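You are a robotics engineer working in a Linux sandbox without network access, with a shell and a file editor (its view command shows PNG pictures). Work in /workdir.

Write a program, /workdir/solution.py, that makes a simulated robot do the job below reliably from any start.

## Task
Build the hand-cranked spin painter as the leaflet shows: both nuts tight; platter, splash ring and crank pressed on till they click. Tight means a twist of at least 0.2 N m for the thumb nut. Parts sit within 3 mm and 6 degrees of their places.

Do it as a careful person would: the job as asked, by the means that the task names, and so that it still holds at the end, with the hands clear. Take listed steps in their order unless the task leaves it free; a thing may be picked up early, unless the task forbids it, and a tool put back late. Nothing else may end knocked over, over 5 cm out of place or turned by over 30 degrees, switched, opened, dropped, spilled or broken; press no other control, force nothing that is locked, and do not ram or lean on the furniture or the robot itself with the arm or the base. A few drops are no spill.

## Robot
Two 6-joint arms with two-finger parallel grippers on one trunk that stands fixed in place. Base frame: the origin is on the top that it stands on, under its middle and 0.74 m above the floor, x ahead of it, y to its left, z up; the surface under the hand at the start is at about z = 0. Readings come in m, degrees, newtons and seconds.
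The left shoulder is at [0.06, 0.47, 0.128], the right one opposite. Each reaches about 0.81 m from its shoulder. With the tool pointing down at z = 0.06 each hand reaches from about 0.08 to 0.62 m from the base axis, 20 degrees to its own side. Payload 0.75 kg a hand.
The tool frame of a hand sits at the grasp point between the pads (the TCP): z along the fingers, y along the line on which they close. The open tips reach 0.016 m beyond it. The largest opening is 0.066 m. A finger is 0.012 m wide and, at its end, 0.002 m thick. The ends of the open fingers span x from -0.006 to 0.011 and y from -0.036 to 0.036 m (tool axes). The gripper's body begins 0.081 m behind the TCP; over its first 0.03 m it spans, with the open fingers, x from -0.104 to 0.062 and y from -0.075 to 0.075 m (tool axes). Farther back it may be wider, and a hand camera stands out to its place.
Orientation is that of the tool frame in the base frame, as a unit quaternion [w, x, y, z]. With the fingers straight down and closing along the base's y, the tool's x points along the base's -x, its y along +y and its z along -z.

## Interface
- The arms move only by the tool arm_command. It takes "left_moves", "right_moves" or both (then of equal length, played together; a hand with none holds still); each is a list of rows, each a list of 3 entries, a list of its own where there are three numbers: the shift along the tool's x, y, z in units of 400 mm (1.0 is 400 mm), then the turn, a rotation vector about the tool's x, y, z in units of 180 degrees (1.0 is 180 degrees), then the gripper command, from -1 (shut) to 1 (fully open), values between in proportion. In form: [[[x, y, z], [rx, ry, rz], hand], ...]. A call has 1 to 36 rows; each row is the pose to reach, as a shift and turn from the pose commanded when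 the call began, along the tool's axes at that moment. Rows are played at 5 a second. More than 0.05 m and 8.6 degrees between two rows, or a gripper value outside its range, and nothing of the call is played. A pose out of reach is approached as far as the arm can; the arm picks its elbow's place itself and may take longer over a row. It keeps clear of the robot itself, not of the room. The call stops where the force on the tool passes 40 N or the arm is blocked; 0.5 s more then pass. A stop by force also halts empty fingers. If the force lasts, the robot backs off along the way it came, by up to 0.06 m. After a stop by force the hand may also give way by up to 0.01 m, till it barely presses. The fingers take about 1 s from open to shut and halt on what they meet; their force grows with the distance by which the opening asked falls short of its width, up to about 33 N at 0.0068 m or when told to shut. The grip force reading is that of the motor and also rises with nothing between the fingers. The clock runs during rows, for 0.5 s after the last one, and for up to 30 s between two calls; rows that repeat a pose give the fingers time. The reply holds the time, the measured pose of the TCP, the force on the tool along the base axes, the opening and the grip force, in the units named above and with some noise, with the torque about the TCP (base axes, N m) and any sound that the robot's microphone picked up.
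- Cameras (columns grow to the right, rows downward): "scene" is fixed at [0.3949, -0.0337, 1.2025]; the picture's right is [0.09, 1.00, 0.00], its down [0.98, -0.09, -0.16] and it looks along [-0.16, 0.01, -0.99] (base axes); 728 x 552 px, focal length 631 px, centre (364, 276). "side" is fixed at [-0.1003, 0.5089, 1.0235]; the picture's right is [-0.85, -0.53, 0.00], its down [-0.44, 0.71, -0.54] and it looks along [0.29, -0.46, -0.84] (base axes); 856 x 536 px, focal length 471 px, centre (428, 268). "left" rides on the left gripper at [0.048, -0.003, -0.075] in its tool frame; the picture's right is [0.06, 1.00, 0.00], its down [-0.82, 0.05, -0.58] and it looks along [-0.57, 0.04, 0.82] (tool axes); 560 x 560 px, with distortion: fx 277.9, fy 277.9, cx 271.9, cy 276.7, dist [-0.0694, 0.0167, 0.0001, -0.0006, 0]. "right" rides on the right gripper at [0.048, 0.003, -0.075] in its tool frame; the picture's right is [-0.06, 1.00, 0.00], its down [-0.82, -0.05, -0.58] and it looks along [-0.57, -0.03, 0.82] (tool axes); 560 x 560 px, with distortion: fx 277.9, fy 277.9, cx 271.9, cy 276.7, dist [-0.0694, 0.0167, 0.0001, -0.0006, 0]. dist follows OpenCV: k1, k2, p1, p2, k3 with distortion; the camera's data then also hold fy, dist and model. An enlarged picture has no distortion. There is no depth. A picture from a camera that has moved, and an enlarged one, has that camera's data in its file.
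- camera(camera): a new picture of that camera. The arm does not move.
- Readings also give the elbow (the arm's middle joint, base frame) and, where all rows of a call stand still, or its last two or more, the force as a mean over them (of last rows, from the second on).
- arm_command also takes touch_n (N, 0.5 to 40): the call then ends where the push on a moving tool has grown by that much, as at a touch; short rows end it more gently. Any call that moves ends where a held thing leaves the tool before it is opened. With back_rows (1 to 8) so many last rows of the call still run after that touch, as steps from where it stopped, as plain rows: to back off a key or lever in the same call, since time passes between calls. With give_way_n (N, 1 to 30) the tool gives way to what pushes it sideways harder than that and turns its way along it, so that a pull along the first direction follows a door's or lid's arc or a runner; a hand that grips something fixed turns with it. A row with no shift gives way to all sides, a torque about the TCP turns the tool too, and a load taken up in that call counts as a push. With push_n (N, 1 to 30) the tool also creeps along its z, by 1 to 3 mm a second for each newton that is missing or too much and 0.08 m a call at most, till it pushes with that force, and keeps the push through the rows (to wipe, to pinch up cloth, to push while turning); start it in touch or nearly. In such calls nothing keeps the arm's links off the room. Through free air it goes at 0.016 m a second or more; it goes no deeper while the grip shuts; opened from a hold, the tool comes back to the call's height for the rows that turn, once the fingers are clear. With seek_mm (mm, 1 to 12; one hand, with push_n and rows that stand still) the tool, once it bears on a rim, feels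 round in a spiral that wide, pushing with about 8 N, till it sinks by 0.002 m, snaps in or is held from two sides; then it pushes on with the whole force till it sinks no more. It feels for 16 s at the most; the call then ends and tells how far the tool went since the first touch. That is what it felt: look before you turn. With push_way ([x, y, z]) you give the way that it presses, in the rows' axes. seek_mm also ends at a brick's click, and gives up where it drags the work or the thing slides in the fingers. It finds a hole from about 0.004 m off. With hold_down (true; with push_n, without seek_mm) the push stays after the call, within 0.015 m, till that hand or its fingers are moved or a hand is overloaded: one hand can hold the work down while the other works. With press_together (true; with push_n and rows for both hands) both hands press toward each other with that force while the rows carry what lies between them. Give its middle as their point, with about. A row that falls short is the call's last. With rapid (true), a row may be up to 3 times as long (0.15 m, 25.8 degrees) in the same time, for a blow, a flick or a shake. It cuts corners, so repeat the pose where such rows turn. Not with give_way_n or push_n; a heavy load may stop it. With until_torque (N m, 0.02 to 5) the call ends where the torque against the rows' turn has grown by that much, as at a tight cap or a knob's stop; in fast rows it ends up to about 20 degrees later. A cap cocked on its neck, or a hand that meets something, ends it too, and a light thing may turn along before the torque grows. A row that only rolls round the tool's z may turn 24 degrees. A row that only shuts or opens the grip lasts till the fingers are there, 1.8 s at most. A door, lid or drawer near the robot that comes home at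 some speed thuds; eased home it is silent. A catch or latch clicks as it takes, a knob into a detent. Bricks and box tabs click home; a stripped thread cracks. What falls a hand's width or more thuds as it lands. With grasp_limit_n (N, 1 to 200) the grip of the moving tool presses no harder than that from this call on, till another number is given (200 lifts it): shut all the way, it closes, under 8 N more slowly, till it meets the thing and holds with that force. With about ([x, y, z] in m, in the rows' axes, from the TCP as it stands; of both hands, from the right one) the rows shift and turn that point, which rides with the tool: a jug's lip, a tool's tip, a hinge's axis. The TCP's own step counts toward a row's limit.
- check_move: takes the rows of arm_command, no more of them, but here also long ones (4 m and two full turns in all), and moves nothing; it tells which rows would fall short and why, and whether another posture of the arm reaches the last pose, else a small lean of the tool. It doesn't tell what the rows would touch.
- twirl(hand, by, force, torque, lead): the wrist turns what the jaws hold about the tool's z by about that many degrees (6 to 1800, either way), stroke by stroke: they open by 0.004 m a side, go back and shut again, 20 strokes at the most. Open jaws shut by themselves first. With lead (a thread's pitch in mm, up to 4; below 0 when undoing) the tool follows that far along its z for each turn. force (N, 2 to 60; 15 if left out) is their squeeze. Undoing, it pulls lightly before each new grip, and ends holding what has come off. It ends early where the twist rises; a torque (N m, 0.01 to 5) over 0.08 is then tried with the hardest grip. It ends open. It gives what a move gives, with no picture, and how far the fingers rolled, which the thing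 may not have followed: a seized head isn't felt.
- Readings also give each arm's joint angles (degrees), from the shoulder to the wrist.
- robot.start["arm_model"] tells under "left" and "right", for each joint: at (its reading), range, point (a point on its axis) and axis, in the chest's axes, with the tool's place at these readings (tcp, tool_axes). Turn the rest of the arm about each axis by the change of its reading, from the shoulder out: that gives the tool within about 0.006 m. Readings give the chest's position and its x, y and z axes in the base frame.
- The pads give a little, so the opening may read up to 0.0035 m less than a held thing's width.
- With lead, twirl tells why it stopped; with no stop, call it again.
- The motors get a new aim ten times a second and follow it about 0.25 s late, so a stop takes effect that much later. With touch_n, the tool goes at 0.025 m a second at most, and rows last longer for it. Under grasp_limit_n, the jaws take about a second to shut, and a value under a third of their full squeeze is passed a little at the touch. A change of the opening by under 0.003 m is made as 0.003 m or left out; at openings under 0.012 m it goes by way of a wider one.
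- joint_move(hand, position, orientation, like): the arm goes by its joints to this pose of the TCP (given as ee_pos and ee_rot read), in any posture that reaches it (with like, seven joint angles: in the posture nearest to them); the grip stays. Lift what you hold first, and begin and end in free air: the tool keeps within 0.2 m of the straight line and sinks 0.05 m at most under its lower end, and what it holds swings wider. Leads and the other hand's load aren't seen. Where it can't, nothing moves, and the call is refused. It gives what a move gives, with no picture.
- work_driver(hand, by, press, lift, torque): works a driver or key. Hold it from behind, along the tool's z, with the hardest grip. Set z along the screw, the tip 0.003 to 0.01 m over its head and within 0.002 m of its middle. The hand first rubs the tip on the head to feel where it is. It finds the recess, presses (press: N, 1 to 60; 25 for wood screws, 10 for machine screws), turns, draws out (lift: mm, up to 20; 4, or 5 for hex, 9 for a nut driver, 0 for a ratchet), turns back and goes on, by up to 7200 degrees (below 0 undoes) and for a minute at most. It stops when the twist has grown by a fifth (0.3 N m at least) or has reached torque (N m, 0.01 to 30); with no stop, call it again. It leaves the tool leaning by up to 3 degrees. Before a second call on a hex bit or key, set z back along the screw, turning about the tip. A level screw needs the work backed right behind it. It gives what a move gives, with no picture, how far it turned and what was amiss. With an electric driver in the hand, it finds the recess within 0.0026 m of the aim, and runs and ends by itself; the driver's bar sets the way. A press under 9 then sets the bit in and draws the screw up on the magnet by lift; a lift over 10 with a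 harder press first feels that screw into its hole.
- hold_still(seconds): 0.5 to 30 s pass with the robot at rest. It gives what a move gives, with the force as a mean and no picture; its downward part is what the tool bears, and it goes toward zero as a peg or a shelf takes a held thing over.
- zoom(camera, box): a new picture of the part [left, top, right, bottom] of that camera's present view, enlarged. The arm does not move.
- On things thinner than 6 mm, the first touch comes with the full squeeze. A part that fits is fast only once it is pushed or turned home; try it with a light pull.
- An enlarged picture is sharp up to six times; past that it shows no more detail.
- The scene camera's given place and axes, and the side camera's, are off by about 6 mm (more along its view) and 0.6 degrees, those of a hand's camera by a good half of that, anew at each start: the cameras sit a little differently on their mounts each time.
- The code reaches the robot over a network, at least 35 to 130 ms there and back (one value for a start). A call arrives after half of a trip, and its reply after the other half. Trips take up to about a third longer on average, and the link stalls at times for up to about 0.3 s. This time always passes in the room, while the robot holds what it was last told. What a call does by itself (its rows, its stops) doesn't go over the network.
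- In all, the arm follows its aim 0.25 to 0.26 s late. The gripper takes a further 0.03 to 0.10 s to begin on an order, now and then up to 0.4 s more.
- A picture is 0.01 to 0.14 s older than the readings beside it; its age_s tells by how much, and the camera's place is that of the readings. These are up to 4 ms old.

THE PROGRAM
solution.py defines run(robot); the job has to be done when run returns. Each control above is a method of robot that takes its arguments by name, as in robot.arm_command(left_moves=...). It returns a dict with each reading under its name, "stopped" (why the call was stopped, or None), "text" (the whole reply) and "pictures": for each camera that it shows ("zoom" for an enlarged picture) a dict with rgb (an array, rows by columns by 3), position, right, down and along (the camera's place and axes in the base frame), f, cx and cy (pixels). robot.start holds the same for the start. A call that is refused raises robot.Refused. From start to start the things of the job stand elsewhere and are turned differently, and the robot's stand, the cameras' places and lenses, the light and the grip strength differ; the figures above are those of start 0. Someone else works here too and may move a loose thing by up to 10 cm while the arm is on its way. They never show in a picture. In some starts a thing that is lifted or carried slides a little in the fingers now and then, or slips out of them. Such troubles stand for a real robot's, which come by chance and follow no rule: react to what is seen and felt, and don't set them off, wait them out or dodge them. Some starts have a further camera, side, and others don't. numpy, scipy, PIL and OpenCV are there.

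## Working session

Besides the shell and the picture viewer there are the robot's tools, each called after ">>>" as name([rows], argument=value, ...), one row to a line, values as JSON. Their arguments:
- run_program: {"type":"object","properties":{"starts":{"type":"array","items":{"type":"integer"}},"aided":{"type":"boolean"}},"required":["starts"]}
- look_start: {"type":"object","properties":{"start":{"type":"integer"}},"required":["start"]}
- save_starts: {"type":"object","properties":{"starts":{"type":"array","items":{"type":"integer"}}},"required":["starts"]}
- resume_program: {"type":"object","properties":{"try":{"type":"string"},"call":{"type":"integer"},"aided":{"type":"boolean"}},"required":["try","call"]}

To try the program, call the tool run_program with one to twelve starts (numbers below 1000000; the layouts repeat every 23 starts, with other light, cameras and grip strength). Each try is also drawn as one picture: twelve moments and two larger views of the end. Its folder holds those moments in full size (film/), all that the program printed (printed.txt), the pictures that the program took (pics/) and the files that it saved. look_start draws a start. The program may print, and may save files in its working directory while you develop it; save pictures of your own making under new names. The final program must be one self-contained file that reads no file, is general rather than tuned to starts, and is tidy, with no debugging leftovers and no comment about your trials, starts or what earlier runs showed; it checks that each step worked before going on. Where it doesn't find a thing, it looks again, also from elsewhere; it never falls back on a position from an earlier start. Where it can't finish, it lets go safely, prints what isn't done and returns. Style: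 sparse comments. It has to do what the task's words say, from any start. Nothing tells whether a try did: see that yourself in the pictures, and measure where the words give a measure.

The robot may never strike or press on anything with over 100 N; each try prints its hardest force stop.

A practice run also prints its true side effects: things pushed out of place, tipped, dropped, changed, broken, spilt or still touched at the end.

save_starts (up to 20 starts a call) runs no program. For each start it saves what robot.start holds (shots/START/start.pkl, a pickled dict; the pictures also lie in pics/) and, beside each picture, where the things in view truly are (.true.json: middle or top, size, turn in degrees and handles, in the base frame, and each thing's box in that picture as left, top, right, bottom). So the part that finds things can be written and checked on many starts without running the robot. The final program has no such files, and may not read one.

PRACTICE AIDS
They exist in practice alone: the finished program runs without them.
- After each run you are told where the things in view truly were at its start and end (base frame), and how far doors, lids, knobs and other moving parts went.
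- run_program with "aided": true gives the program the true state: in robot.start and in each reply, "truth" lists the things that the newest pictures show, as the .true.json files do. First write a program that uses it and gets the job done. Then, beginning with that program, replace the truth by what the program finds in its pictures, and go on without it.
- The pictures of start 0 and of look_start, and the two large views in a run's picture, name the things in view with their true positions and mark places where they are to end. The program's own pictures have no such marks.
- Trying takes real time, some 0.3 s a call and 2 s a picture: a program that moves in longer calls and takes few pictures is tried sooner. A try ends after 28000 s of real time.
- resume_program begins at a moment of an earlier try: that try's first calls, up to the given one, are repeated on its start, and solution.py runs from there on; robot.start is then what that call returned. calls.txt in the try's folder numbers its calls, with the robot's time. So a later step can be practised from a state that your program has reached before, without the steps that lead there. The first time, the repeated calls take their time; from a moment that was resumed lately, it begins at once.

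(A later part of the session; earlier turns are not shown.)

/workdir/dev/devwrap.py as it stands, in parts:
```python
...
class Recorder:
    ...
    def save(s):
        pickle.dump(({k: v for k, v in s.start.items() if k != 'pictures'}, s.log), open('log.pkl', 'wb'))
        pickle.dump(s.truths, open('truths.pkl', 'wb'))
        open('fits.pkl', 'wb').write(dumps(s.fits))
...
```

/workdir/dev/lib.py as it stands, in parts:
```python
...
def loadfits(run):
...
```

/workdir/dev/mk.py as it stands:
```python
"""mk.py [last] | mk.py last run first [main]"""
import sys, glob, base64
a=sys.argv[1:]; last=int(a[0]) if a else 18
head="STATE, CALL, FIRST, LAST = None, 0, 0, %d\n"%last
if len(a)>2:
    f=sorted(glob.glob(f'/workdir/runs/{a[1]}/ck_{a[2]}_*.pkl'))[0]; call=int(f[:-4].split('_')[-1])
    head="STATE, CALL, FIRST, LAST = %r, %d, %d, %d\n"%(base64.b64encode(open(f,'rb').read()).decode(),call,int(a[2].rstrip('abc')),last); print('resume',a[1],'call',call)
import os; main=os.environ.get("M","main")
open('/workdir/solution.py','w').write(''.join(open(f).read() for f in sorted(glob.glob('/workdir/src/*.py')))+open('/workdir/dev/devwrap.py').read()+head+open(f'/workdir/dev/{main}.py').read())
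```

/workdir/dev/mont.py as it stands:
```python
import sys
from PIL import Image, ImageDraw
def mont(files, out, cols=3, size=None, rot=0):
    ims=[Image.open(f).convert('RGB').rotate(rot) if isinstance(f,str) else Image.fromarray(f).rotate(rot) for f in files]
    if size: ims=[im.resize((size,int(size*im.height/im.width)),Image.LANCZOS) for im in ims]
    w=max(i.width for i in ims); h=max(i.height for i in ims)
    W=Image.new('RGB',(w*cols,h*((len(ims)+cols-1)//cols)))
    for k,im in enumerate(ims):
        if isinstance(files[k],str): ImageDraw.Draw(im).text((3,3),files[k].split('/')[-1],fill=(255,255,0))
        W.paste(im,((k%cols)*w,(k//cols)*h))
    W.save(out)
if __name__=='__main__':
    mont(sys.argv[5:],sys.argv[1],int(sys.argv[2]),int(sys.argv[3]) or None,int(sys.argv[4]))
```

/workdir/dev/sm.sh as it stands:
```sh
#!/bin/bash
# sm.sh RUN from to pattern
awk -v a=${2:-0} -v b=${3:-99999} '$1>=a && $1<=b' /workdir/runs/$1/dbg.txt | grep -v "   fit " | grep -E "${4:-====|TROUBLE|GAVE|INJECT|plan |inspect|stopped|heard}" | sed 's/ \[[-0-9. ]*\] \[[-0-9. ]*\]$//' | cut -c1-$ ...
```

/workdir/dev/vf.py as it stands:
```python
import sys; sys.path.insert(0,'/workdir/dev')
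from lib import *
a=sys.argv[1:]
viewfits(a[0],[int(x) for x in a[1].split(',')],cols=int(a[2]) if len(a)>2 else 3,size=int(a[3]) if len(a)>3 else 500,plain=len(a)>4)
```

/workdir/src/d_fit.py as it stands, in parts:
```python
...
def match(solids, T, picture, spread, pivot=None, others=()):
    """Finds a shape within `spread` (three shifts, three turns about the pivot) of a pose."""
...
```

View /workdir/v/f.png

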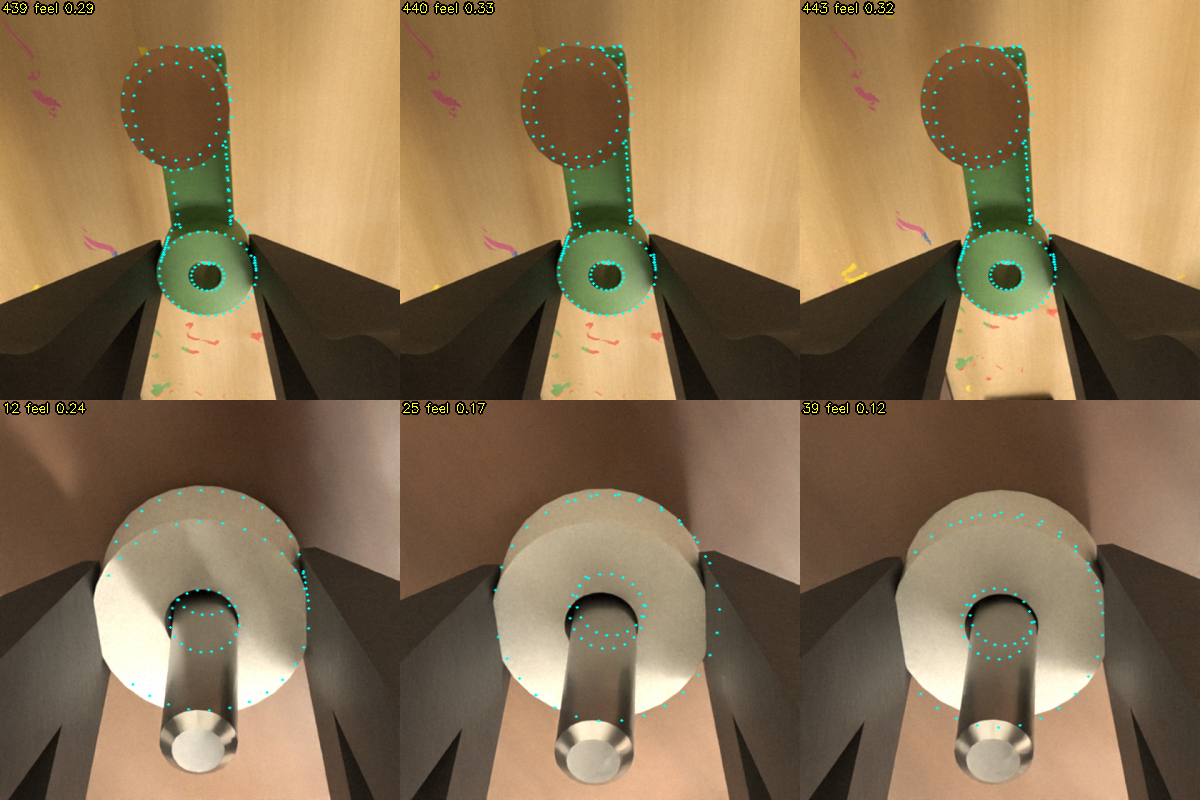

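```bash
cd /workdir/dev; awk '$1>=326 && $1<=385' ../runs/045_start10/dbg.txt | grep -vE "fit.*inspect" | cut -c1-170 | grep -v approach; echo;  awk '$1>=766 && $1<=812' ../runs/045_start10/dbg.txt | grep -vE "fit.*inspect" | cut -c1-330
```

```text
 326       fit 66 spot pic 96 (-0.10 -0.61 0.30 | 0.09 0.02 0.50) 0.85
 326 check large gear (-0.10 -0.61 0.30 | 0.09 0.02 0.50) 0.85 0.55 excess 0.4
 326 ==== seat 6 long spacer real 442 clock 345.9
 326 plan long spacer [170.8 -218.1 0.0 | 0.0 tilt 0.0] relay [80.0 105.0 0.0 | 90.0 tilt 0.0] right 0.9 0.4 0.4 [ 67.  -9. 140.  -1.  37.  -7.] [89. 44. 60. -3. 65.  2.]
 328 inspect long spacer [170.8 -218.5 0.0 | 0.0 tilt 0.0] 0.93 0.54 0.93 1
 335 grasp width 0.0208 0.022 33.5
 338       fit 68 feel pic 98 (0.75 0.95 0.25 | 0.13 0.14 0.03) 0.84
 338 feel long spacer (-1.14 -0.47 -0.04 | -0.17 -0.09 0.00) 0.84 width 0.0208
 338    carry (-93.17 320.14 -15.61 | 0.41 -0.58 15.02)
 340       fit 69 feel pic 99 (0.01 0.01 -0.08 | -0.05 -0.03 -0.01) 0.88
 340 feel long spacer (0.00 -0.01 0.08 | 0.03 0.05 -0.00) 0.88 width 0.0208
 340    carry (2.49 0.72 -3.49 | -0.19 0.05 -0.44)
 345    lower [-0.28  0.07  1.38] [ 0.4 -5.5  2.7]
 346    lower [-0.27  0.27  1.38] [ 0.8 -3.9  4.9]
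 348 plan long spacer [79.7 105.3 0.0 | 15.4 tilt 0.0] direct left 0.0 0.0 0.0 [-87.  12. 112.  -2.  55.   3.] [-67.   7. 116.  -2.  56.  -5.]
 351       fit 70 track pic 100 (0.24 0.02 0.00 | 0.00 0.00 -0.09) 0.64
 352       fit 71 sight pic 101 (-0.05 -0.14 0.00 | 0.00 0.00 -0.00) 0.64
 352 sight (-0.05 -0.14 0.00 | 0.00 0.00 -0.00) 0.64
 354 inspect long spacer [87.4 112.0 0.0 | 15.4 tilt 0.0] 0.12 0.00 0.12 37
 354 TROUBLE the long spacer was not where it had been seen 
 357 find_work (0.33 0.18 0.00 | 0.00 0.00 0.07) 0.67 0.67
 372 plan long spacer [89.3 26.7 0.0 | 0.0 tilt 0.0] direct left 0.9 0.5 0.4 [-81.  27.  89. -12.  67. -62.] [-66.  13. 108.  -3.  68.  -4.]
 374       fit 109 track pic 119 (-0.36 0.16 0.00 | 0.00 0.00 0.04) 0.67
 375       fit 110 sight pic 120 (0.13 -0.36 0.00 | 0.00 0.00 -0.00) 0.67
 375 sight (0.13 -0.36 0.00 | 0.00 0.00 -0.00) 0.67
 377 inspect long spacer [89.3 26.6 0.0 | 0.0 tilt 0.0] 0.83 0.54 0.83 37
 384 grasp width 0.0208 0.022 32.9

 766       fit 281 spot pic 209 (0.94 -0.98 -0.73 | 0.00 0.00 1.85) 0.47
 766       fit 282 spot pic 209 (0.80 -1.09 -8.18 | 0.00 0.00 12.63) 0.76
 766 check thumb nut (0.80 -1.09 -0.18 | 0.00 0.00 12.63) 0.76 1.00 excess -0.2
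 766 ==== seat 12 thumb nut real 1472 clock 840.7
 766 plan thumb nut [16.4 77.3 0.0 | 5.5 tilt 0.0] relay [80.0 105.0 -0.0 | 150.0 tilt 0.0] left 7.7 3.4 2.0 [ -92.   10.  124.  -17.   28. -145.] [-98.  11. 122.  26.  42.  92.]
 768 inspect thumb nut [16.1 76.8 0.0 | 10.4 tilt 0.0] 0.78 1.00 0.78 1
 770    approach [ 0.5  -2.57 20.94] [-1.9 -1.4  1.5]
 771    approach [ 0.47 -1.75 12.05] [-1.2 -0.9  2.8]
 772    approach [ 0.6  -1.12  7.47] [-0.9 -1.   2.3]
 773    approach [ 0.44 -0.55  4.09] [-1.5 -1.2  1.3]
 774    approach [ 0.4  -0.28  1.98] [-0.9 -1.3  2.3]
 775    approach [ 1.37 -0.92  0.48] [-0.7 -0.9  2. ]
 776    [arm_command] left hand out of reach, approached as far as the arm can: row 3 (row 3: the arm would meet the robot's body; short by 0.004 m and 0.0 degrees)
 776 TROUBLE the arm fell short of a pose 
 781 find_work (-0.21 -0.80 0.00 | 0.00 0.00 0.01) 0.71 0.71
 796 plan thumb nut [16.3 77.1 0.0 | -1.0 tilt 0.0] relay [80.0 105.0 -0.0 | 120.0 tilt 0.0] left 10.4 5.3 2.7 [ -91.   10.  123.  -21.   30. -134.] [-93.   6. 129.  21.  29. 128.]
 798 inspect thumb nut [16.0 76.4 0.0 | 10.0 tilt 0.0] 0.81 1.00 0.81 20
 800    approach [ 1.35 -1.93 21.21] [-1.  -0.6  2.4]
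 801    approach [ 1.   -2.27 12.07] [-0.7 -0.1  1.6]
 802    approach [ 1.32 -0.76  6.45] [-1.2 -0.4  2.2]
 803    approach [ 0.25 -1.58  3.87] [0.6 3.5 0.8]
 804    approach [ 0.24 -0.7   2.69] [-0.5 -3.5 -0.1]
 805    approach [0.18 0.5  1.13] [-0.1 -3.2  0.4]
 806    approach [ 0.03 -0.35  0.47] [-0.9  0.   1.5]
 807 grasp width 0.0248 0.026000000000000002 33.1
 809       fit 304 feel pic 228 (1.39 1.28 0.41 | -0.20 -1.17 1.00) 0.63
 809 feel thumb nut (-1.46 -0.85 -0.95 | 1.43 -0.23 -0.56) 0.63 width 0.0248
 809    carry (63.01 29.81 -9.41 | -1.96 0.78 49.56)
 812       fit 305 feel pic 229 (0.05 -0.13 0.13 | -0.74 -0.06 0.23) 0.67
 812 feel thumb nut (0.17 0.02 -0.07 | -0.21 0.68 -0.31) 0.67 width 0.0248
 812    carry (1.12 1.08 0.19 | 0.94 -0.02 -0.22)
```

```bash
cd /workdir/dev; cat > p2.py <<'EOF'
import sys; sys.path.insert(0,'/workdir/dev')
from lib import *
import time
for run in sys.argv[1:]:
    fits=loadfits(run); R=collections.defaultdict(list)
    for i,f in enumerate(fits):
        by=f['by'][0] if f['by'][0]!='judge' else f['by'][1]
        if by=='inspect' and i%5: continue
        t=time.time(); T,s=match(f['solids'],f['T'],f['picture'],f['spread'],f['pivot'],f['others'])
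        R[by].append((f['out'][1],s,time.time()-t)); f['picture'].__dict__.pop('tones',None)
    for k,v in R.items():
        v=np.array(v); print('  ',k,len(v),'old %.3f new %.3f time %.2f'%tuple(v.mean(0)[:3]),'min',v.min(0)[:2], (v[:,1]-v[:,0]).min().round(2))
EOF
python p2.py 045_start9; python mk.py; python names.py; df -h /workdir | tail -1
```

```text
   find_leaflet 1 old 0.858 new 0.858 time 0.04 min [0.86 0.86] 0.0
   track 67 old 0.663 new 0.663 time 0.12 min [0.52 0.52] 0.0
   sight 20 old 0.669 new 0.669 time 0.05 min [0.54 0.54] 0.0
   feel 127 old 0.620 new 0.655 time 0.04 min [0.12 0.26] 0.0
   spot 24 old 0.746 new 0.746 time 0.04 min [0.33 0.33] 0.0
   inspect 49 old 0.225 new 0.227 time 0.06 min [0.08 0.08] 0.0
   regrip 19 old 0.608 new 0.731 time 0.03 min [0.19 0.51] 0.0
   press_ring 1 old 0.743 new 0.743 time 0.08 min [0.74 0.74] 0.0
undefined set()
attrs set()
unused {'run', 'persistent_load', 'persistent_id'}
/dev/vda        252G  4.1G   78G   6% /
```

>>> run_program(starts=[11,31,30,28])

```text
start 11: the program ran to its end; ended at 1418 s after 1251 calls; force stops 0; side effects: none; picture: runs/046_start11/film.png
truly, at the start (base frame, m): spinner base middle [0.293, 0.002, 0.038], turned -85.0 degrees; axle collar middle [0.132, -0.023, 0.004], turned -166.0 degrees; axle collar middle [0.293, -0.45, 0.004], turned 138.0 degrees; axle collar middle [0.424, -0.401, 0.004], turned 165.0 degrees; large gear middle [0.428, -0.276, 0.026], turned 176.0 degrees; medium gear middle [0.176, -0.25, 0.013], turned -180.0 degrees; small gear middle [0.659, -0.233, 0.03], turned 9.0 degrees; bridge plate middle [0.418, 0.011, 0.02], turned -90.0 degrees; long spacer middle [0.318, -0.377, 0.018], turned 42.0 degrees; washer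 middle [0.481, -0.052, 0.014], turned -84.0 degrees; long spacer middle [0.486, -0.476, 0.018], turned 106.0 degrees; washer middle [0.486, -0.104, 0.014], turned -84.0 degrees; splash tub middle [0.217, 0.29, 0.028], turned -67.0 degrees; small blank canvas middle [0.239, 0.554, 0.009], turned 179.0 degrees; thumb nut middle [0.499, 0.071, 0.007], turned -55.0 degrees; thumb nut middle [0.525, 0.399, 0.007], turned -11.0 degrees
truly, at the end (base frame, m): spinner base middle [0.289, 0.003, 0.038], turned -86.0 degrees; large gear middle [0.293, -0.064, 0.052], turned -137.0 degrees; medium gear middle [0.287, 0.017, 0.039], turned 174.0 degrees; bridge plate middle [0.289, 0.004, 0.061], turned -86.0 degrees; long spacer middle [0.279, 0.148, 0.035], turned 104.0 degrees; washer middle [0.299, -0.141, 0.062], turned -6.0 degrees; washer middle [0.279, 0.148, 0.062], turned -4.0 degrees; splash tub middle [0.285, 0.063, 0.089], turned -34.0 degrees; small blank canvas middle [0.285, 0.063, 0.1], turned 94.0 degrees; thumb nut middle [0.299, -0.141, 0.069], turned -5.0 degrees; thumb nut middle [0.279, 0.148, 0.069], turned -14.0 degrees; platter middle [0.285, 0.062, 0.089], turned -176.0 degrees; splash ring middle [0.285, 0.063, 0.122], turned 16.0 degrees; crank middle [0.294, -0.081, 0.083], turned -86.0 degrees; measuring cup middle [0.355, 0.608, 0.024], turned -90.0 degrees; flower strainer middle [0.44, 0.64, 0.027], turned -90.0 degrees
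done 1416.2 2475

start 31: the program ran to its end; ended at 1330 s after 1117 calls; force stops 0; side effects: none; picture: runs/046_start31/film.png
truly, at the start (base frame, m): spinner base middle [0.301, -0.001, 0.038], turned -88.0 degrees; axle collar middle [0.182, -0.285, 0.004], turned -173.0 degrees; axle collar middle [0.199, -0.126, 0.004], turned 129.0 degrees; axle collar middle [0.199, -0.064, 0.004], turned 72.0 degrees; large gear middle [0.443, -0.272, 0.026], turned -89.0 degrees; medium gear middle [0.367, -0.404, 0.013], turned 62.0 degrees; small gear middle [0.451, -0.44, 0.03], turned 66.0 degrees; bridge plate middle [0.41, 0.02, 0.02], turned -90.0 degrees; long spacer middle [0.114, -0.006, 0.018], turned -1.0 degrees; washer middle [0.491, -0.079, 0.014], turned -99.0 degrees; long spacer middle [0.164, -0.375, 0.018], turned 156.0 degrees; washer middle [0.482, -0.13, 0.014], turned -99.0 degrees; splash tub middle [0.105, 0.175, 0.028], turned -170.0 degrees; small blank canvas middle [0.383, 0.418, 0.009], turned 72.0 degrees; thumb nut middle [0.481, 0.015, 0.007], turned -50.0 degrees; thumb nut middle [0.576, 0.314, 0.007], turned -98.0 degrees
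truly, at the end (base frame, m): spinner base middle [0.296, 0.001, 0.038], turned -90.0 degrees; large gear middle [0.297, -0.065, 0.052], turned -73.0 degrees; medium gear middle [0.296, 0.015, 0.039], turned 99.0 degrees; bridge plate middle [0.296, 0.001, 0.061], turned -90.0 degrees; washer middle [0.298, -0.144, 0.062], turned -173.0 degrees; splash tub middle [0.296, 0.059, 0.089], turned -109.0 degrees; small blank canvas middle [0.296, 0.06, 0.1], turned 0.0 degrees; thumb nut middle [0.297, -0.144, 0.069], turned 165.0 degrees; thumb nut middle [0.295, 0.146, 0.069], turned 67.0 degrees; platter middle [0.296, 0.06, 0.089], turned 0.0 degrees; splash ring middle [0.296, 0.059, 0.122], turned 106.0 degrees; crank middle [0.297, -0.083, 0.083], turned -89.0 degrees; measuring cup middle [0.355, 0.608, 0.024], turned -90.0 degrees; flower strainer middle [0.44, 0.64, 0.027], turned -90.0 degrees; yellow spout cap middle [0.287, 0.638, 0.012], turned 90.0 degrees; split cup middle [0.36, 0.72, 0.025], turned -84.0 degrees
thumb nut: the thumb nut was not where it had been seen
thumb nut: the thumb nut was not where it had been seen
done 1327.4 2391

start 30: the program ran to its end; ended at 1505 s after 1298 calls; force stops 0; side effects: none; picture: runs/046_start30/film.png
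truly, at the start (base frame, m): spinner base middle [0.263, -0.184, 0.038], turned -85.0 degrees; axle collar middle [0.232, -0.571, 0.004], turned 21.0 degrees; axle collar middle [0.277, -0.449, 0.004], turned 79.0 degrees; axle collar middle [0.333, -0.544, 0.004], turned -92.0 degrees; large gear middle [0.435, -0.447, 0.026], turned 144.0 degrees; medium gear middle [0.573, -0.44, 0.013], turned -52.0 degrees; small gear middle [0.326, -0.615, 0.03], turned -58.0 degrees; bridge plate middle [0.421, -0.174, 0.02], turned -92.0 degrees; long spacer middle [0.22, -0.489, 0.018], turned 67.0 degrees; washer middle [0.487, -0.266, 0.014], turned -91.0 degrees; long spacer middle [0.154, -0.264, 0.018], turned 117.0 degrees; washer middle [0.486, -0.318, 0.014], turned -91.0 degrees; splash tub middle [0.223, 0.09, 0.028], turned 176.0 degrees; small blank canvas middle [0.155, 0.341, 0.009], turned 76.0 degrees; thumb nut middle [0.481, -0.145, 0.007], turned 90.0 degrees; thumb nut middle [0.483, -0.196, 0.007], turned -16.0 degrees
truly, at the end (base frame, m): spinner base middle [0.26, -0.183, 0.038], turned -86.0 degrees; large gear middle [0.265, -0.25, 0.052], turned -176.0 degrees; medium gear middle [0.259, -0.17, 0.039], turned 12.0 degrees; bridge plate middle [0.26, -0.183, 0.061], turned -86.0 degrees; long spacer middle [0.249, -0.038, 0.035], turned 133.0 degrees; splash tub middle [0.256, -0.125, 0.089], turned 121.0 degrees; small blank canvas middle [0.255, -0.124, 0.1], turned -176.0 degrees; thumb nut middle [0.248, -0.038, 0.069], turned -50.0 degrees; thumb nut middle [0.271, -0.328, 0.069], turned 101.0 degrees; platter middle [0.255, -0.124, 0.089], turned 4.0 degrees; splash ring middle [0.256, -0.125, 0.122], turned 105.0 degrees; crank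 middle [0.266, -0.267, 0.083], turned -85.0 degrees; measuring cup middle [0.355, 0.408, 0.024], turned -90.0 degrees; yellow spout cap middle [0.287, 0.438, 0.012], turned 90.0 degrees; split cup middle [0.36, 0.52, 0.025], turned -84.0 degrees; blue spout cap middle [0.287, 0.49, 0.012], turned 90.0 degrees
splash tub: the splash tub has left the fingers
done 1503.3 2712

start 28: the program ran to its end; ended at 1619 s after 1414 calls; force stops 0; side effects: none; picture: runs/046_start28/film.png
truly, at the start (base frame, m): spinner base middle [0.297, -0.089, 0.038], turned -89.0 degrees; axle collar middle [0.496, -0.289, 0.004], turned 1.0 degrees; axle collar middle [0.369, -0.518, 0.004], turned 38.0 degrees; axle collar middle [0.294, -0.48, 0.004], turned 55.0 degrees; large gear middle [0.573, -0.396, 0.026], turned 166.0 degrees; medium gear middle [0.433, -0.36, 0.013], turned 2.0 degrees; small gear middle [0.221, -0.383, 0.03], turned -179.0 degrees; bridge plate middle [0.425, -0.079, 0.02], turned -90.0 degrees; long spacer middle [0.315, -0.303, 0.018], turned -36.0 degrees; washer middle [0.494, -0.172, 0.014], turned -86.0 degrees; long spacer middle [0.169, -0.004, 0.018], turned 155.0 degrees; washer middle [0.498, -0.224, 0.014], turned -86.0 degrees; splash tub middle [0.274, 0.212, 0.028], turned -77.0 degrees; small blank canvas middle [0.06, 0.097, 0.009], turned 172.0 degrees; thumb nut middle [0.487, -0.013, 0.007], turned 151.0 degrees; thumb nut middle [0.384, 0.141, 0.007], turned 98.0 degrees
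truly, at the end (base frame, m): spinner base middle [0.291, -0.094, 0.038], turned -89.0 degrees; large gear middle [0.292, -0.161, 0.052], turned -134.0 degrees; medium gear middle [0.29, -0.081, 0.039], turned 54.0 degrees; bridge plate middle [0.291, -0.094, 0.061], turned -89.0 degrees; long spacer middle [0.293, -0.239, 0.035], turned -6.0 degrees; washer middle [0.288, 0.051, 0.062], turned 54.0 degrees; washer middle [0.293, -0.24, 0.062], turned -172.0 degrees; splash tub middle [0.29, -0.035, 0.089], turned -102.0 degrees; small blank canvas middle [0.29, -0.036, 0.1], turned -179.0 degrees; thumb nut middle [0.293, -0.239, 0.069], turned 22.0 degrees; thumb nut middle [0.288, 0.051, 0.069], turned 17.0 degrees; platter middle [0.29, -0.035, 0.089], turned 1.0 degrees; splash ring middle [0.29, -0.035, 0.122], turned 173.0 degrees; crank middle [0.292, -0.178, 0.083], turned -89.0 degrees; measuring cup middle [0.355, 0.508, 0.024], turned -90.0 degrees; flower strainer middle [0.44, 0.54, 0.027], turned -90.0 degrees
thumb nut: the hand met something on its way down
splash tub: the base was not where it had been seen
splash tub: the splash tub does not go on
done 1617.4 3185
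```

```bash
cd /workdir/dev; for s in 11 31 30 28; do echo == $s; ./sm.sh 046_start$s 0 9999 "TROUBLE|GAVE|heard|tighten|seat 1[1-3]" 130; done
```

```text
== 11
 682 ==== seat 11 thumb nut real 1056 clock 703.6
 810 tighten [0.   0.34 0.3  0.29 0.18 0.12 0.27 0.38 0.5 ] 0.0245
 814 ==== seat 12 thumb nut real 1496 clock 900.0
 955 tighten [0.   0.37 0.48] 0.0255
 962 ==== seat 13 splash tub real 1905 clock 1126.9
1029    [arm_command] heard: snap
1118    [arm_command] heard: snap
1229    [arm_command] heard: snap
== 31
 551 ==== seat 11 thumb nut real 952 clock 593.9
 557 TROUBLE the thumb nut was not where it had been seen 
 666 tighten [0.   0.33 0.41] 0.025
 670 ==== seat 12 thumb nut real 1376 clock 785.2
 672 TROUBLE the thumb nut was not where it had been seen 
 825 tighten [0.   0.38 0.53] 0.0241
 829 ==== seat 13 splash tub real 1818 clock 1029.4
 911    [arm_command] heard: snap
1008    [arm_command] heard: snap
1095    [arm_command] heard: snap
== 30
 700 ==== seat 11 thumb nut real 1164 clock 707.2
 811 tighten [0.   0.18 0.39 0.5 ] 0.024
 815 ==== seat 12 thumb nut real 1592 clock 886.9
 915 tighten [0.   0.33 0.43 0.46] 0.024
 919 ==== seat 13 splash tub real 1994 clock 1071.0
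 936 TROUBLE the splash tub has left the fingers 
1066    [arm_command] heard: snap
1178    [arm_command] heard: snap
1276    [arm_command] heard: snap
== 28
 600 ==== seat 11 thumb nut real 1066 clock 612.0
 715 tighten [0.   0.46 0.46] 0.0255
 719 ==== seat 12 thumb nut real 1464 clock 786.3
 737 TROUBLE the hand met something on its way down 
 887 tighten [0.   0.42 0.56] 0.0244
 891 ==== seat 13 splash tub real 1983 clock 1043.3
 911 TROUBLE the base was not where it had been seen 
1084 TROUBLE the splash tub does not go on 
1231    [arm_command] heard: snap
1327    [arm_command] heard: snap
1392    [arm_command] heard: snap
```

```bash
cd /workdir/dev; f(){ awk -v a=$2 -v b=$3 '$1>=a && $1<=b' ../runs/$1/dbg.txt | grep -vE "fit.*inspect" | grep -vE "${4:-XXXX}" | cut -c1-150; echo; }; f 046_start28 891 1125 "approach|lower|  fit "; f 046_start28 719 740 "  fit "
```

```text
 891 check thumb nut (-0.22 0.12 -0.79 | 0.00 0.00 6.23) 0.90 0.38 excess -0.8
 891 ==== seat 13 splash tub real 1983 clock 1043.3
 891 plan splash tub [276.6 213.6 0.0 | 0.0 tilt 0.0] direct left 1.0 0.4 0.5 [-51.   5. 128.   3.  38.  -7.] [-68.  40.  57.   9.  78. -57.]
 895 sight (-0.22 0.52 0.00 | 0.00 0.00 0.00) 0.78
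 897 inspect splash tub [276.6 214.0 0.0 | 0.0 tilt 0.0] 0.72 1.00 0.72 1
 904 grasp width 0.0303 0.0314 32.7
 906 feel splash tub (-0.52 0.29 -0.27 | 0.04 0.24 -0.00) 0.53 width 0.0303
 906    carry (13.60 -243.85 37.34 | -0.60 -0.99 30.85)
 908 feel splash tub (0.04 -0.09 0.07 | 0.10 -0.17 -0.00) 0.50 width 0.0303
 908    carry (0.74 2.38 -6.32 | 0.91 0.32 0.32)
 910 feel splash tub (-0.02 -0.02 0.02 | 0.03 0.02 0.00) 0.50 width 0.0303
 910    carry (-2.88 -0.11 -1.65 | 0.33 -0.28 -0.31)
 911 TROUBLE the base was not where it had been seen 
 913 feel splash tub (0.03 0.02 0.02 | 0.05 -0.06 -0.00) 0.50 width 0.0303
 913    carry (-19.94 246.95 -110.74 | 0.71 -0.38 -61.49)
 915 feel splash tub (0.01 0.00 -0.10 | -0.02 0.16 -0.00) 0.62 width 0.0303
 915    carry (-1.96 -0.83 1.57 | -0.44 -0.14 -0.02)
 923 find_work (-0.01 -0.17 0.00 | 0.00 0.00 -0.11) 0.71 0.71
 941 check splash tub (0.12 -0.23 -3.72 | -0.02 2.82 0.00) 0.13 0.00 excess -0.7
 944 check splash tub (-0.08 0.04 -3.50 | -0.05 4.59 0.00) 0.11 0.00 excess 1.5
 947 check splash tub (-0.84 0.01 -6.91 | -1.52 -3.23 0.00) 0.10 0.00 excess -3.1
 947 plan splash tub [277.5 214.1 0.0 | -30.0 tilt 0.0] direct left 1.2 0.0 1.2 [-50.  10. 120.   1.  51.  -6.] [-66.  46.  46.   1.  89.  83.]
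 951 sight (-0.07 -0.01 0.00 | 0.00 0.00 0.00) 0.68
 953 inspect splash tub [277.1 214.7 0.0 | -30.0 tilt 0.0] 0.72 1.00 0.72 4
 960 grasp width 0.0303 0.0314 33.0
 962 feel splash tub (-0.20 0.17 -0.09 | 0.27 -0.17 -0.00) 0.64 width 0.0303
 962    carry (12.03 -245.19 37.30 | -1.69 0.12 -104.56)
 964 feel splash tub (0.03 0.05 -0.03 | -0.12 0.01 0.00) 0.61 width 0.0303
 964    carry (0.40 2.10 0.09 | 0.17 0.04 -0.09)
 975 feel splash tub (-0.00 -0.02 0.01 | 0.03 -0.08 -0.00) 0.64 width 0.0303
 975 peck [0. 0.] (-0.16 0.45 8.62 | -0.47 -0.10 -0.30) 0.1 [ 5.  -8.9  3.3]
 977 feel splash tub (-0.02 0.03 0.01 | -0.10 -0.05 0.00) 0.63 width 0.0303
 994 feel splash tub (0.02 -0.01 -0.01 | 0.07 0.05 0.00) 0.65 width 0.0303
 994 peck [ 0.25 -0.75] (0.49 -0.84 8.85 | -0.73 -0.23 -0.19) 0.7 [ 4.7 -7.   5.5]
 997 feel splash tub (0.00 -0.01 0.03 | 0.04 0.07 0.00) 0.65 width 0.0303
 997 peckW [ 1.98 -2.35] (2.12 -3.30 8.65 | -0.08 0.02 -0.26) -0.3 [0.2 0.8 7.1]
1000 feel splash tub (0.00 0.02 -0.01 | 0.02 0.00 -0.00) 0.62 width 0.0303
1009 feel splash tub (-0.01 0.00 -0.01 | -0.04 -0.06 0.00) 0.64 width 0.0303
1009 peck [ 0.25 -0.75] (0.52 -1.29 8.82 | -0.59 -0.27 -0.15) 0.5 [ 4.3 -9.   5.4]
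1011 feel splash tub (0.01 -0.02 -0.00 | -0.02 0.02 -0.00) 0.63 width 0.0303
1011 peckW [ 2.13 -2.73] (2.13 -2.71 8.48 | 0.07 0.22 -0.20) -0.3 [ 3.1 -7.3  7.9]
1014 feel splash tub (-0.01 0.01 0.00 | 0.01 0.02 -0.00) 0.64 width 0.0303
1024 feel splash tub (-0.02 -0.02 -0.00 | -0.01 -0.05 0.00) 0.65 width 0.0303
1024 peck [ 0.25 -0.5 ] (0.17 -0.92 8.78 | -0.11 0.07 -0.23) -0.1 [ 4.1 -9.5  3.7]
1026 feel splash tub (0.02 0.00 -0.02 | 0.06 -0.03 0.00) 0.65 width 0.0303
1026 peckW [ 2.13 -2.83] (2.15 -2.82 8.69 | 0.02 -0.06 -0.12) -0.2 [ 3.3 -7.8  7.7]
1029 feel splash tub (-0.00 0.01 -0.02 | 0.00 0.01 0.00) 0.65 width 0.0303
1037 feel splash tub (-0.01 -0.01 0.00 | -0.01 -0.03 0.00) 0.64 width 0.0303
1037 peck [ 0.25 -0.5 ] (0.54 -1.01 8.55 | -0.15 -0.12 -0.09) -0.2 [  5.  -11.2   2.8]
1039 feel splash tub (0.01 0.00 0.01 | 0.01 -0.10 -0.00) 0.65 width 0.0303
1039 peckW [ 2.84 -3.28] (2.84 -3.27 8.69 | -0.06 0.16 -0.03) -0.1 [ 3.2 -6.1  8.8]
1042 feel splash tub (-0.02 0.02 -0.03 | -0.03 0.05 0.00) 0.61 width 0.0303
1051 feel splash tub (-0.00 -0.02 0.03 | -0.03 -0.05 -0.00) 0.64 width 0.0303
1051 peck [ 0.25 -0.5 ] (1.50 -0.26 8.89 | -0.27 0.19 0.03) 0.2 [ 4.8 -8.4  3.6]
1053 feel splash tub (0.00 0.01 0.01 | 0.06 -0.06 0.00) 0.63 width 0.0303
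1053 peckW [ 2.88 -0.8 ] (2.89 -0.80 8.58 | 0.10 -0.02 -0.04) -0.3 [ 2.4 -7.   8.1]
1056 feel splash tub (-0.01 0.01 -0.04 | -0.01 0.01 0.00) 0.62 width 0.0303
1065 feel splash tub (0.04 -0.03 1.54 | -0.08 0.10 0.00) 0.65 width 0.0303
1065 peck [ 0.25 -0.5 ] (0.22 -0.96 8.60 | -0.09 -0.23 -0.09) -0.1 [ 4.6 -8.9  3.8]
1068 feel splash tub (0.02 -0.00 -0.01 | 0.02 0.00 0.00) 0.61 width 0.0303
1068 peckW [ 1.53 -0.84] (1.51 -0.87 8.80 | -0.09 -0.14 -0.03) -0.0 [ 3.8 -7.6  7.9]
1071 feel splash tub (-0.01 0.01 0.00 | -0.07 -0.00 -0.00) 0.61 width 0.0303
1079 feel splash tub (0.01 -0.00 -0.01 | 0.03 0.05 0.00) 0.65 width 0.0303
1079 peck [-0.25 -0.75] (0.29 -0.70 8.75 | -0.45 -0.46 0.03) 0.4 [ 4.4 -9.   3.7]
1081 feel splash tub (-0.01 0.01 0.03 | -0.00 -0.07 -0.00) 0.61 width 0.0303
1081 peckW [ 1.52 -0.75] (1.51 -0.76 8.65 | 0.18 0.13 -0.08) -0.1 [ 2.5 -5.1  7.7]
1084 feel splash tub (-0.02 0.00 -0.04 | 0.02 0.07 0.00) 0.60 width 0.0303
1084 TROUBLE the splash tub does not go on 
1086 feel splash tub (0.01 -0.03 -0.01 | 0.01 -0.03 -0.00) 0.57 width 0.0303
1086    carry (-18.87 251.58 -84.75 | 0.13 0.22 74.69)
1088 feel splash tub (0.02 0.02 -0.00 | 0.06 0.03 0.00) 0.59 width 0.0303
1088    carry (-3.88 0.94 2.46 | -0.05 -0.23 -0.13)
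1096 find_work (0.02 0.04 0.00 | 0.00 0.00 -0.07) 0.68 0.68
1114 check splash tub (1.18 -0.01 -10.07 | -0.11 -3.13 0.00) 0.12 0.00 excess -6.7
1117 check splash tub (-0.21 0.08 -1.48 | -1.60 0.11 -0.00) 0.10 0.00 excess 0.3
1120 check splash tub (1.07 -0.01 -10.02 | 1.64 0.07 0.00) 0.14 0.00 excess -8.2
1120 plan splash tub [277.5 214.7 0.0 | 0.0 tilt 0.0] direct left 1.3 0.4 0.9 [-47.   5. 127.  -6.  40.  33.] [-67.  37.  62.   5.  72. -24.]
1124 sight (-0.06 0.15 0.00 | 0.00 0.00 0.00) 0.82

 719 check thumb nut (0.54 -0.48 -0.59 | 0.00 0.00 1.12) 0.84 1.00 excess -0.6
 719 ==== seat 12 thumb nut real 1464 clock 786.3
 719 plan thumb nut [490.2 -10.4 0.0 | -1.7 tilt 0.0] relay [170.0 -105.0 0.0 | 75.0 tilt 0.0] right 5.1 1.8 1.8 [ 45.  48.  57.   7.  56. -16.] [ 72.
 722 inspect thumb nut [489.5 -10.5 0.0 | -12.6 tilt 0.0] 0.65 0.96 0.65 1
 724    approach [ 1.43 -2.4  16.44] [3.2 3.2 2. ]
 725    approach [-0.59  1.38 11.05] [-0.8 -1.3  1.4]
 726    approach [-0.33 -1.23  4.42] [0.2 2.  2.1]
 727    approach [ 0.26 -1.43 -1.3 ] [-0.2  0.2  2.3]
 728 grasp width 0.0244 0.026000000000000002 33.1
 730 feel thumb nut (-0.98 -0.90 1.38 | -0.06 -0.48 -0.18) 0.84 width 0.0244
 730    carry (-323.97 -96.05 -6.71 | 0.81 -0.37 27.39)
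 732 feel thumb nut (-0.05 -0.01 0.06 | -0.02 -0.07 -0.11) 0.82 width 0.0244
 732    carry (3.47 2.48 2.35 | 0.16 0.21 -0.99)
 733    approach [-1.33 -2.51  7.07] [-1.7 -4.   0.6]
 734    [arm_command] stopped in row 1 (right hand): the held thing left the tool; the commanded pose is now the measured one
 734    approach [-0.92 -0.94  7.45] [0.4 0.9 0.1]
 735    approach [-0.47  1.16  7.43] [ 0.1 -0.8  3.5]
 736    approach [-0.46  1.21  7.19] [-0.2 -5.3  8.1]
 737    approach [-0.47  1.98  6.83] [-2.7 -8.4 13.6]
 737 TROUBLE the hand met something on its way down 
```

```bash
cd /workdir/dev; f(){ awk -v a=$2 -v b=$3 '$1>=a && $1<=b' ../runs/$1/dbg.txt | grep -vE "fit.*inspect" | grep -vE "${4:-XXXX}" | cut -c1-150; echo; }; f 046_start30 919 965 "approach|lower|  fit "; f 046_start31 551 580 "approach|lower|  fit "; f 046_start31 670 700 "approach|lower|  fit "; head -40 ../runs/046_start31/dbg.txt | grep nut
```

```text
 919 check thumb nut (-0.06 -0.13 -0.42 | 0.00 0.00 -8.96) 0.83 0.46 excess -0.4
 919 ==== seat 13 splash tub real 1994 clock 1071.0
 919 plan splash tub [220.1 88.5 0.0 | 0.0 tilt 0.0] direct right 1.0 0.5 0.5 [75. 48. 56. -4. 66.  0.] [ 66.   9. 107. -12.  56.  51.]
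 922 sight (0.02 0.19 0.00 | 0.00 0.00 0.00) 0.78
 924 inspect splash tub [219.9 88.4 0.0 | 0.0 tilt 0.0] 0.64 0.90 0.64 1
 935 grasp width 0.0301 0.0314 33.7
 936    [arm_command] stopped in row 5 (right hand): the held thing left the tool; the commanded pose is now the measured one
 936 TROUBLE the splash tub has left the fingers 
 941 find_work (0.16 0.04 0.00 | 0.00 0.00 0.09) 0.70 0.70
 956 plan splash tub [219.0 86.9 0.0 | 0.0 tilt 0.0] direct right 1.2 0.6 0.7 [77. 48. 54. -9. 68. 34.] [ 67.  12. 104. -15.  62.  83.]
 959 sight (0.03 0.16 0.00 | 0.00 0.00 -0.00) 0.81
 961 inspect splash tub [218.6 87.2 0.0 | 0.0 tilt 0.0] 0.65 0.94 0.65 4

 551 check washer (0.08 -0.46 -0.48 | 0.00 0.00 0.00) 0.79 0.91 excess -0.5
 551 ==== seat 11 thumb nut real 952 clock 593.9
 551 plan thumb nut [574.1 315.6 0.0 | 4.7 tilt 0.0] direct left 4.5 3.1 1.4 [ -17.   43.   65.   -1.   71. -109.] [ -54.   12.  103.   -1.   63. -113
 555 sight (-0.09 0.26 0.00 | 0.00 0.00 0.00) 0.63
 557 inspect thumb nut [574.7 315.1 0.0 | 7.0 tilt 0.0] 0.80 0.17 0.80 1
 557 TROUBLE the thumb nut was not where it had been seen 
 560 find_work (-0.67 0.09 0.00 | 0.00 0.00 -0.32) 0.67 0.67
 575 plan thumb nut [574.2 315.7 0.0 | 3.0 tilt 0.0] direct left 6.6 5.1 1.5 [ -17.   43.   65.   -1.   71. -107.] [-54.  12. 102.  -1.  63.  37.]
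 578 sight (-0.48 0.99 0.00 | 0.00 0.00 -0.00) 0.61
 580 inspect thumb nut [575.3 315.0 0.0 | 7.4 tilt 0.0] 0.73 0.29 0.73 20

 670 check thumb nut (-0.07 -0.19 0.44 | 0.00 0.00 -4.81) 0.65 0.54 excess 0.4
 670 ==== seat 12 thumb nut real 1376 clock 785.2
 670 plan thumb nut [479.2 17.1 0.0 | -2.1 tilt 0.0] relay [170.0 75.0 0.0 | -60.0 tilt 0.0] left 4.6 2.7 0.4 [-47.  55.  41.  -3.  72.  19.] [-76.  1
 672 inspect thumb nut [476.5 20.4 0.0 | -5.1 tilt 0.0] 0.36 1.00 0.36 20
 672 TROUBLE the thumb nut was not where it had been seen 
 675 find_work (-0.20 0.07 0.00 | 0.00 0.00 -0.10) 0.68 0.68
 690 plan thumb nut [479.3 17.0 0.0 | -6.4 tilt 0.0] relay [170.0 75.0 0.0 | 75.0 tilt 0.0] right 5.2 1.9 1.8 [48. 53. 48.  1. 60. -8.] [79. 33. 84. -
 692 inspect thumb nut [478.0 16.4 0.0 | -5.4 tilt 0.0] 0.42 1.00 0.42 20
 699 grasp width 0.0242 0.026000000000000002 33.3

  69 thumb nut [574.1 315.6 0.0 | 4.7 tilt 0.0] 1.26
  69 thumb nut [479.2 16.9 0.0 | -3.7 tilt 0.0] 1.26
```

```bash
cd /workdir/dev; grep -H "left the tool" ../runs/0[34]*/dbg.txt | cut -c1-90; grep -E "fit.*inspect" ../runs/046_start31/dbg.txt | awk '$1==557||$1==580||$1==672||$1==692' | sort -k1,1n -s | awk '!s[$1]++'; awk '$1>=1120 && $1<=1175' ../runs/046_start28/dbg.txt | grep -E "peck|sunk|check|track"; awk '$1>=905 && $1<=1000' ../runs/046_start28/dbg.txt | grep -E "fit.*(track|sight)"
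```

```text
../runs/033_start6/dbg.txt: 132    [arm_command] stopped in row 3 (right hand): the held t
../runs/035_start1/dbg.txt:1120    [arm_command] stopped in row 4 (left hand): the held th
../runs/046_start28/dbg.txt: 734    [arm_command] stopped in row 1 (right hand): the held 
../runs/046_start30/dbg.txt: 936    [arm_command] stopped in row 5 (right hand): the held 
 557       fit 134 inspect pic 155 (0.57 -0.48 0.00 | 0.00 0.00 2.39) 0.80
 580       fit 137 inspect pic 174 (1.08 -0.62 0.00 | 0.00 0.00 4.37) 0.73
 672       fit 175 inspect pic 193 (-2.77 3.31 0.00 | 0.00 0.00 -3.08) 0.36
 692       fit 195 inspect pic 210 (-1.31 -0.61 0.00 | 0.00 0.00 0.94) 0.42
1120 check splash tub (1.07 -0.01 -10.02 | 1.64 0.07 0.00) 0.14 0.00 excess -8.2
1123       fit 286 track pic 358 (0.55 -0.24 0.00 | 0.00 0.00 0.05) 0.62
1138       fit 298 track pic 363 (-0.15 1.72 0.00 | 0.00 0.00 -0.27) 0.79
1152 peck [0. 0.] (0.59 0.65 9.03 | -0.57 0.04 0.08) 0.7 [ 2.6 -3.3  3.9]
1155       fit 305 track pic 366 (0.04 -1.28 0.00 | 0.00 0.00 0.09) 0.55
1155       fit 306 track pic 366 (0.45 -1.26 0.00 | 0.00 0.00 0.49) 0.54
1167 peck [-0.25 -0.25] (0.48 -0.27 4.17 | -0.79 0.11 0.17) -4.0 [ 2.1 -7.4  1.3]
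1169 sunk 1.0 (0.22 -0.23 1.18 | -0.88 0.02 0.11) 1.1 [ 0.3 -5.1  2.3]
1172       fit 311 track pic 369 (-0.24 -0.33 0.00 | 0.00 0.00 0.22) 0.61
1173 check splash tub (0.10 0.35 0.01 | -0.09 0.11 0.00) 0.72 1.00 excess 0.2
1175       fit 313 track pic 371 (-0.10 -0.10 0.00 | 0.00 0.00 -0.04) 0.66
 911       fit 217 track pic 273 (0.00 0.00 0.00 | 0.00 0.00 0.00) 0.00
 911       fit 218 track pic 273 (0.00 0.00 0.00 | 0.00 0.00 0.00) 0.00
 940       fit 223 track pic 292 (-0.21 0.02 0.00 | 0.00 0.00 0.04) 0.69
 943       fit 226 track pic 294 (-0.06 -0.02 0.00 | 0.00 0.00 0.10) 0.66
 946       fit 229 track pic 296 (-0.04 0.66 0.00 | 0.00 0.00 -0.01) 0.62
 950       fit 232 track pic 298 (0.24 -0.73 0.00 | 0.00 0.00 -0.04) 0.65
 951       fit 233 sight pic 299 (-0.07 -0.01 0.00 | 0.00 0.00 0.00) 0.68
 965       fit 240 track pic 303 (0.16 -0.06 0.00 | 0.00 0.00 -0.16) 0.75
 978       fit 243 track pic 306 (-0.09 0.16 0.00 | 0.00 0.00 -0.02) 0.61
```

```bash
cd /workdir/dev; python vf.py 046_start31 134,175,195 3 400; cp ../v/f.png ../v/f1.png;  python vf.py 046_start28 217,233,240,242,298,304 3 420; python - <<'EOF'
from PIL import Image
a=Image.open('/workdir/v/f1.png'); b=Image.open('/workdir/v/f.png'); c=Image.new('RGB',(max(a.width,b.width),a.height+b.height)); c.paste(a,(0,0)); c.paste(b,(0,a.height)); c.save('/workdir/v/f.png')
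EOF
```

```text
(no output)
```

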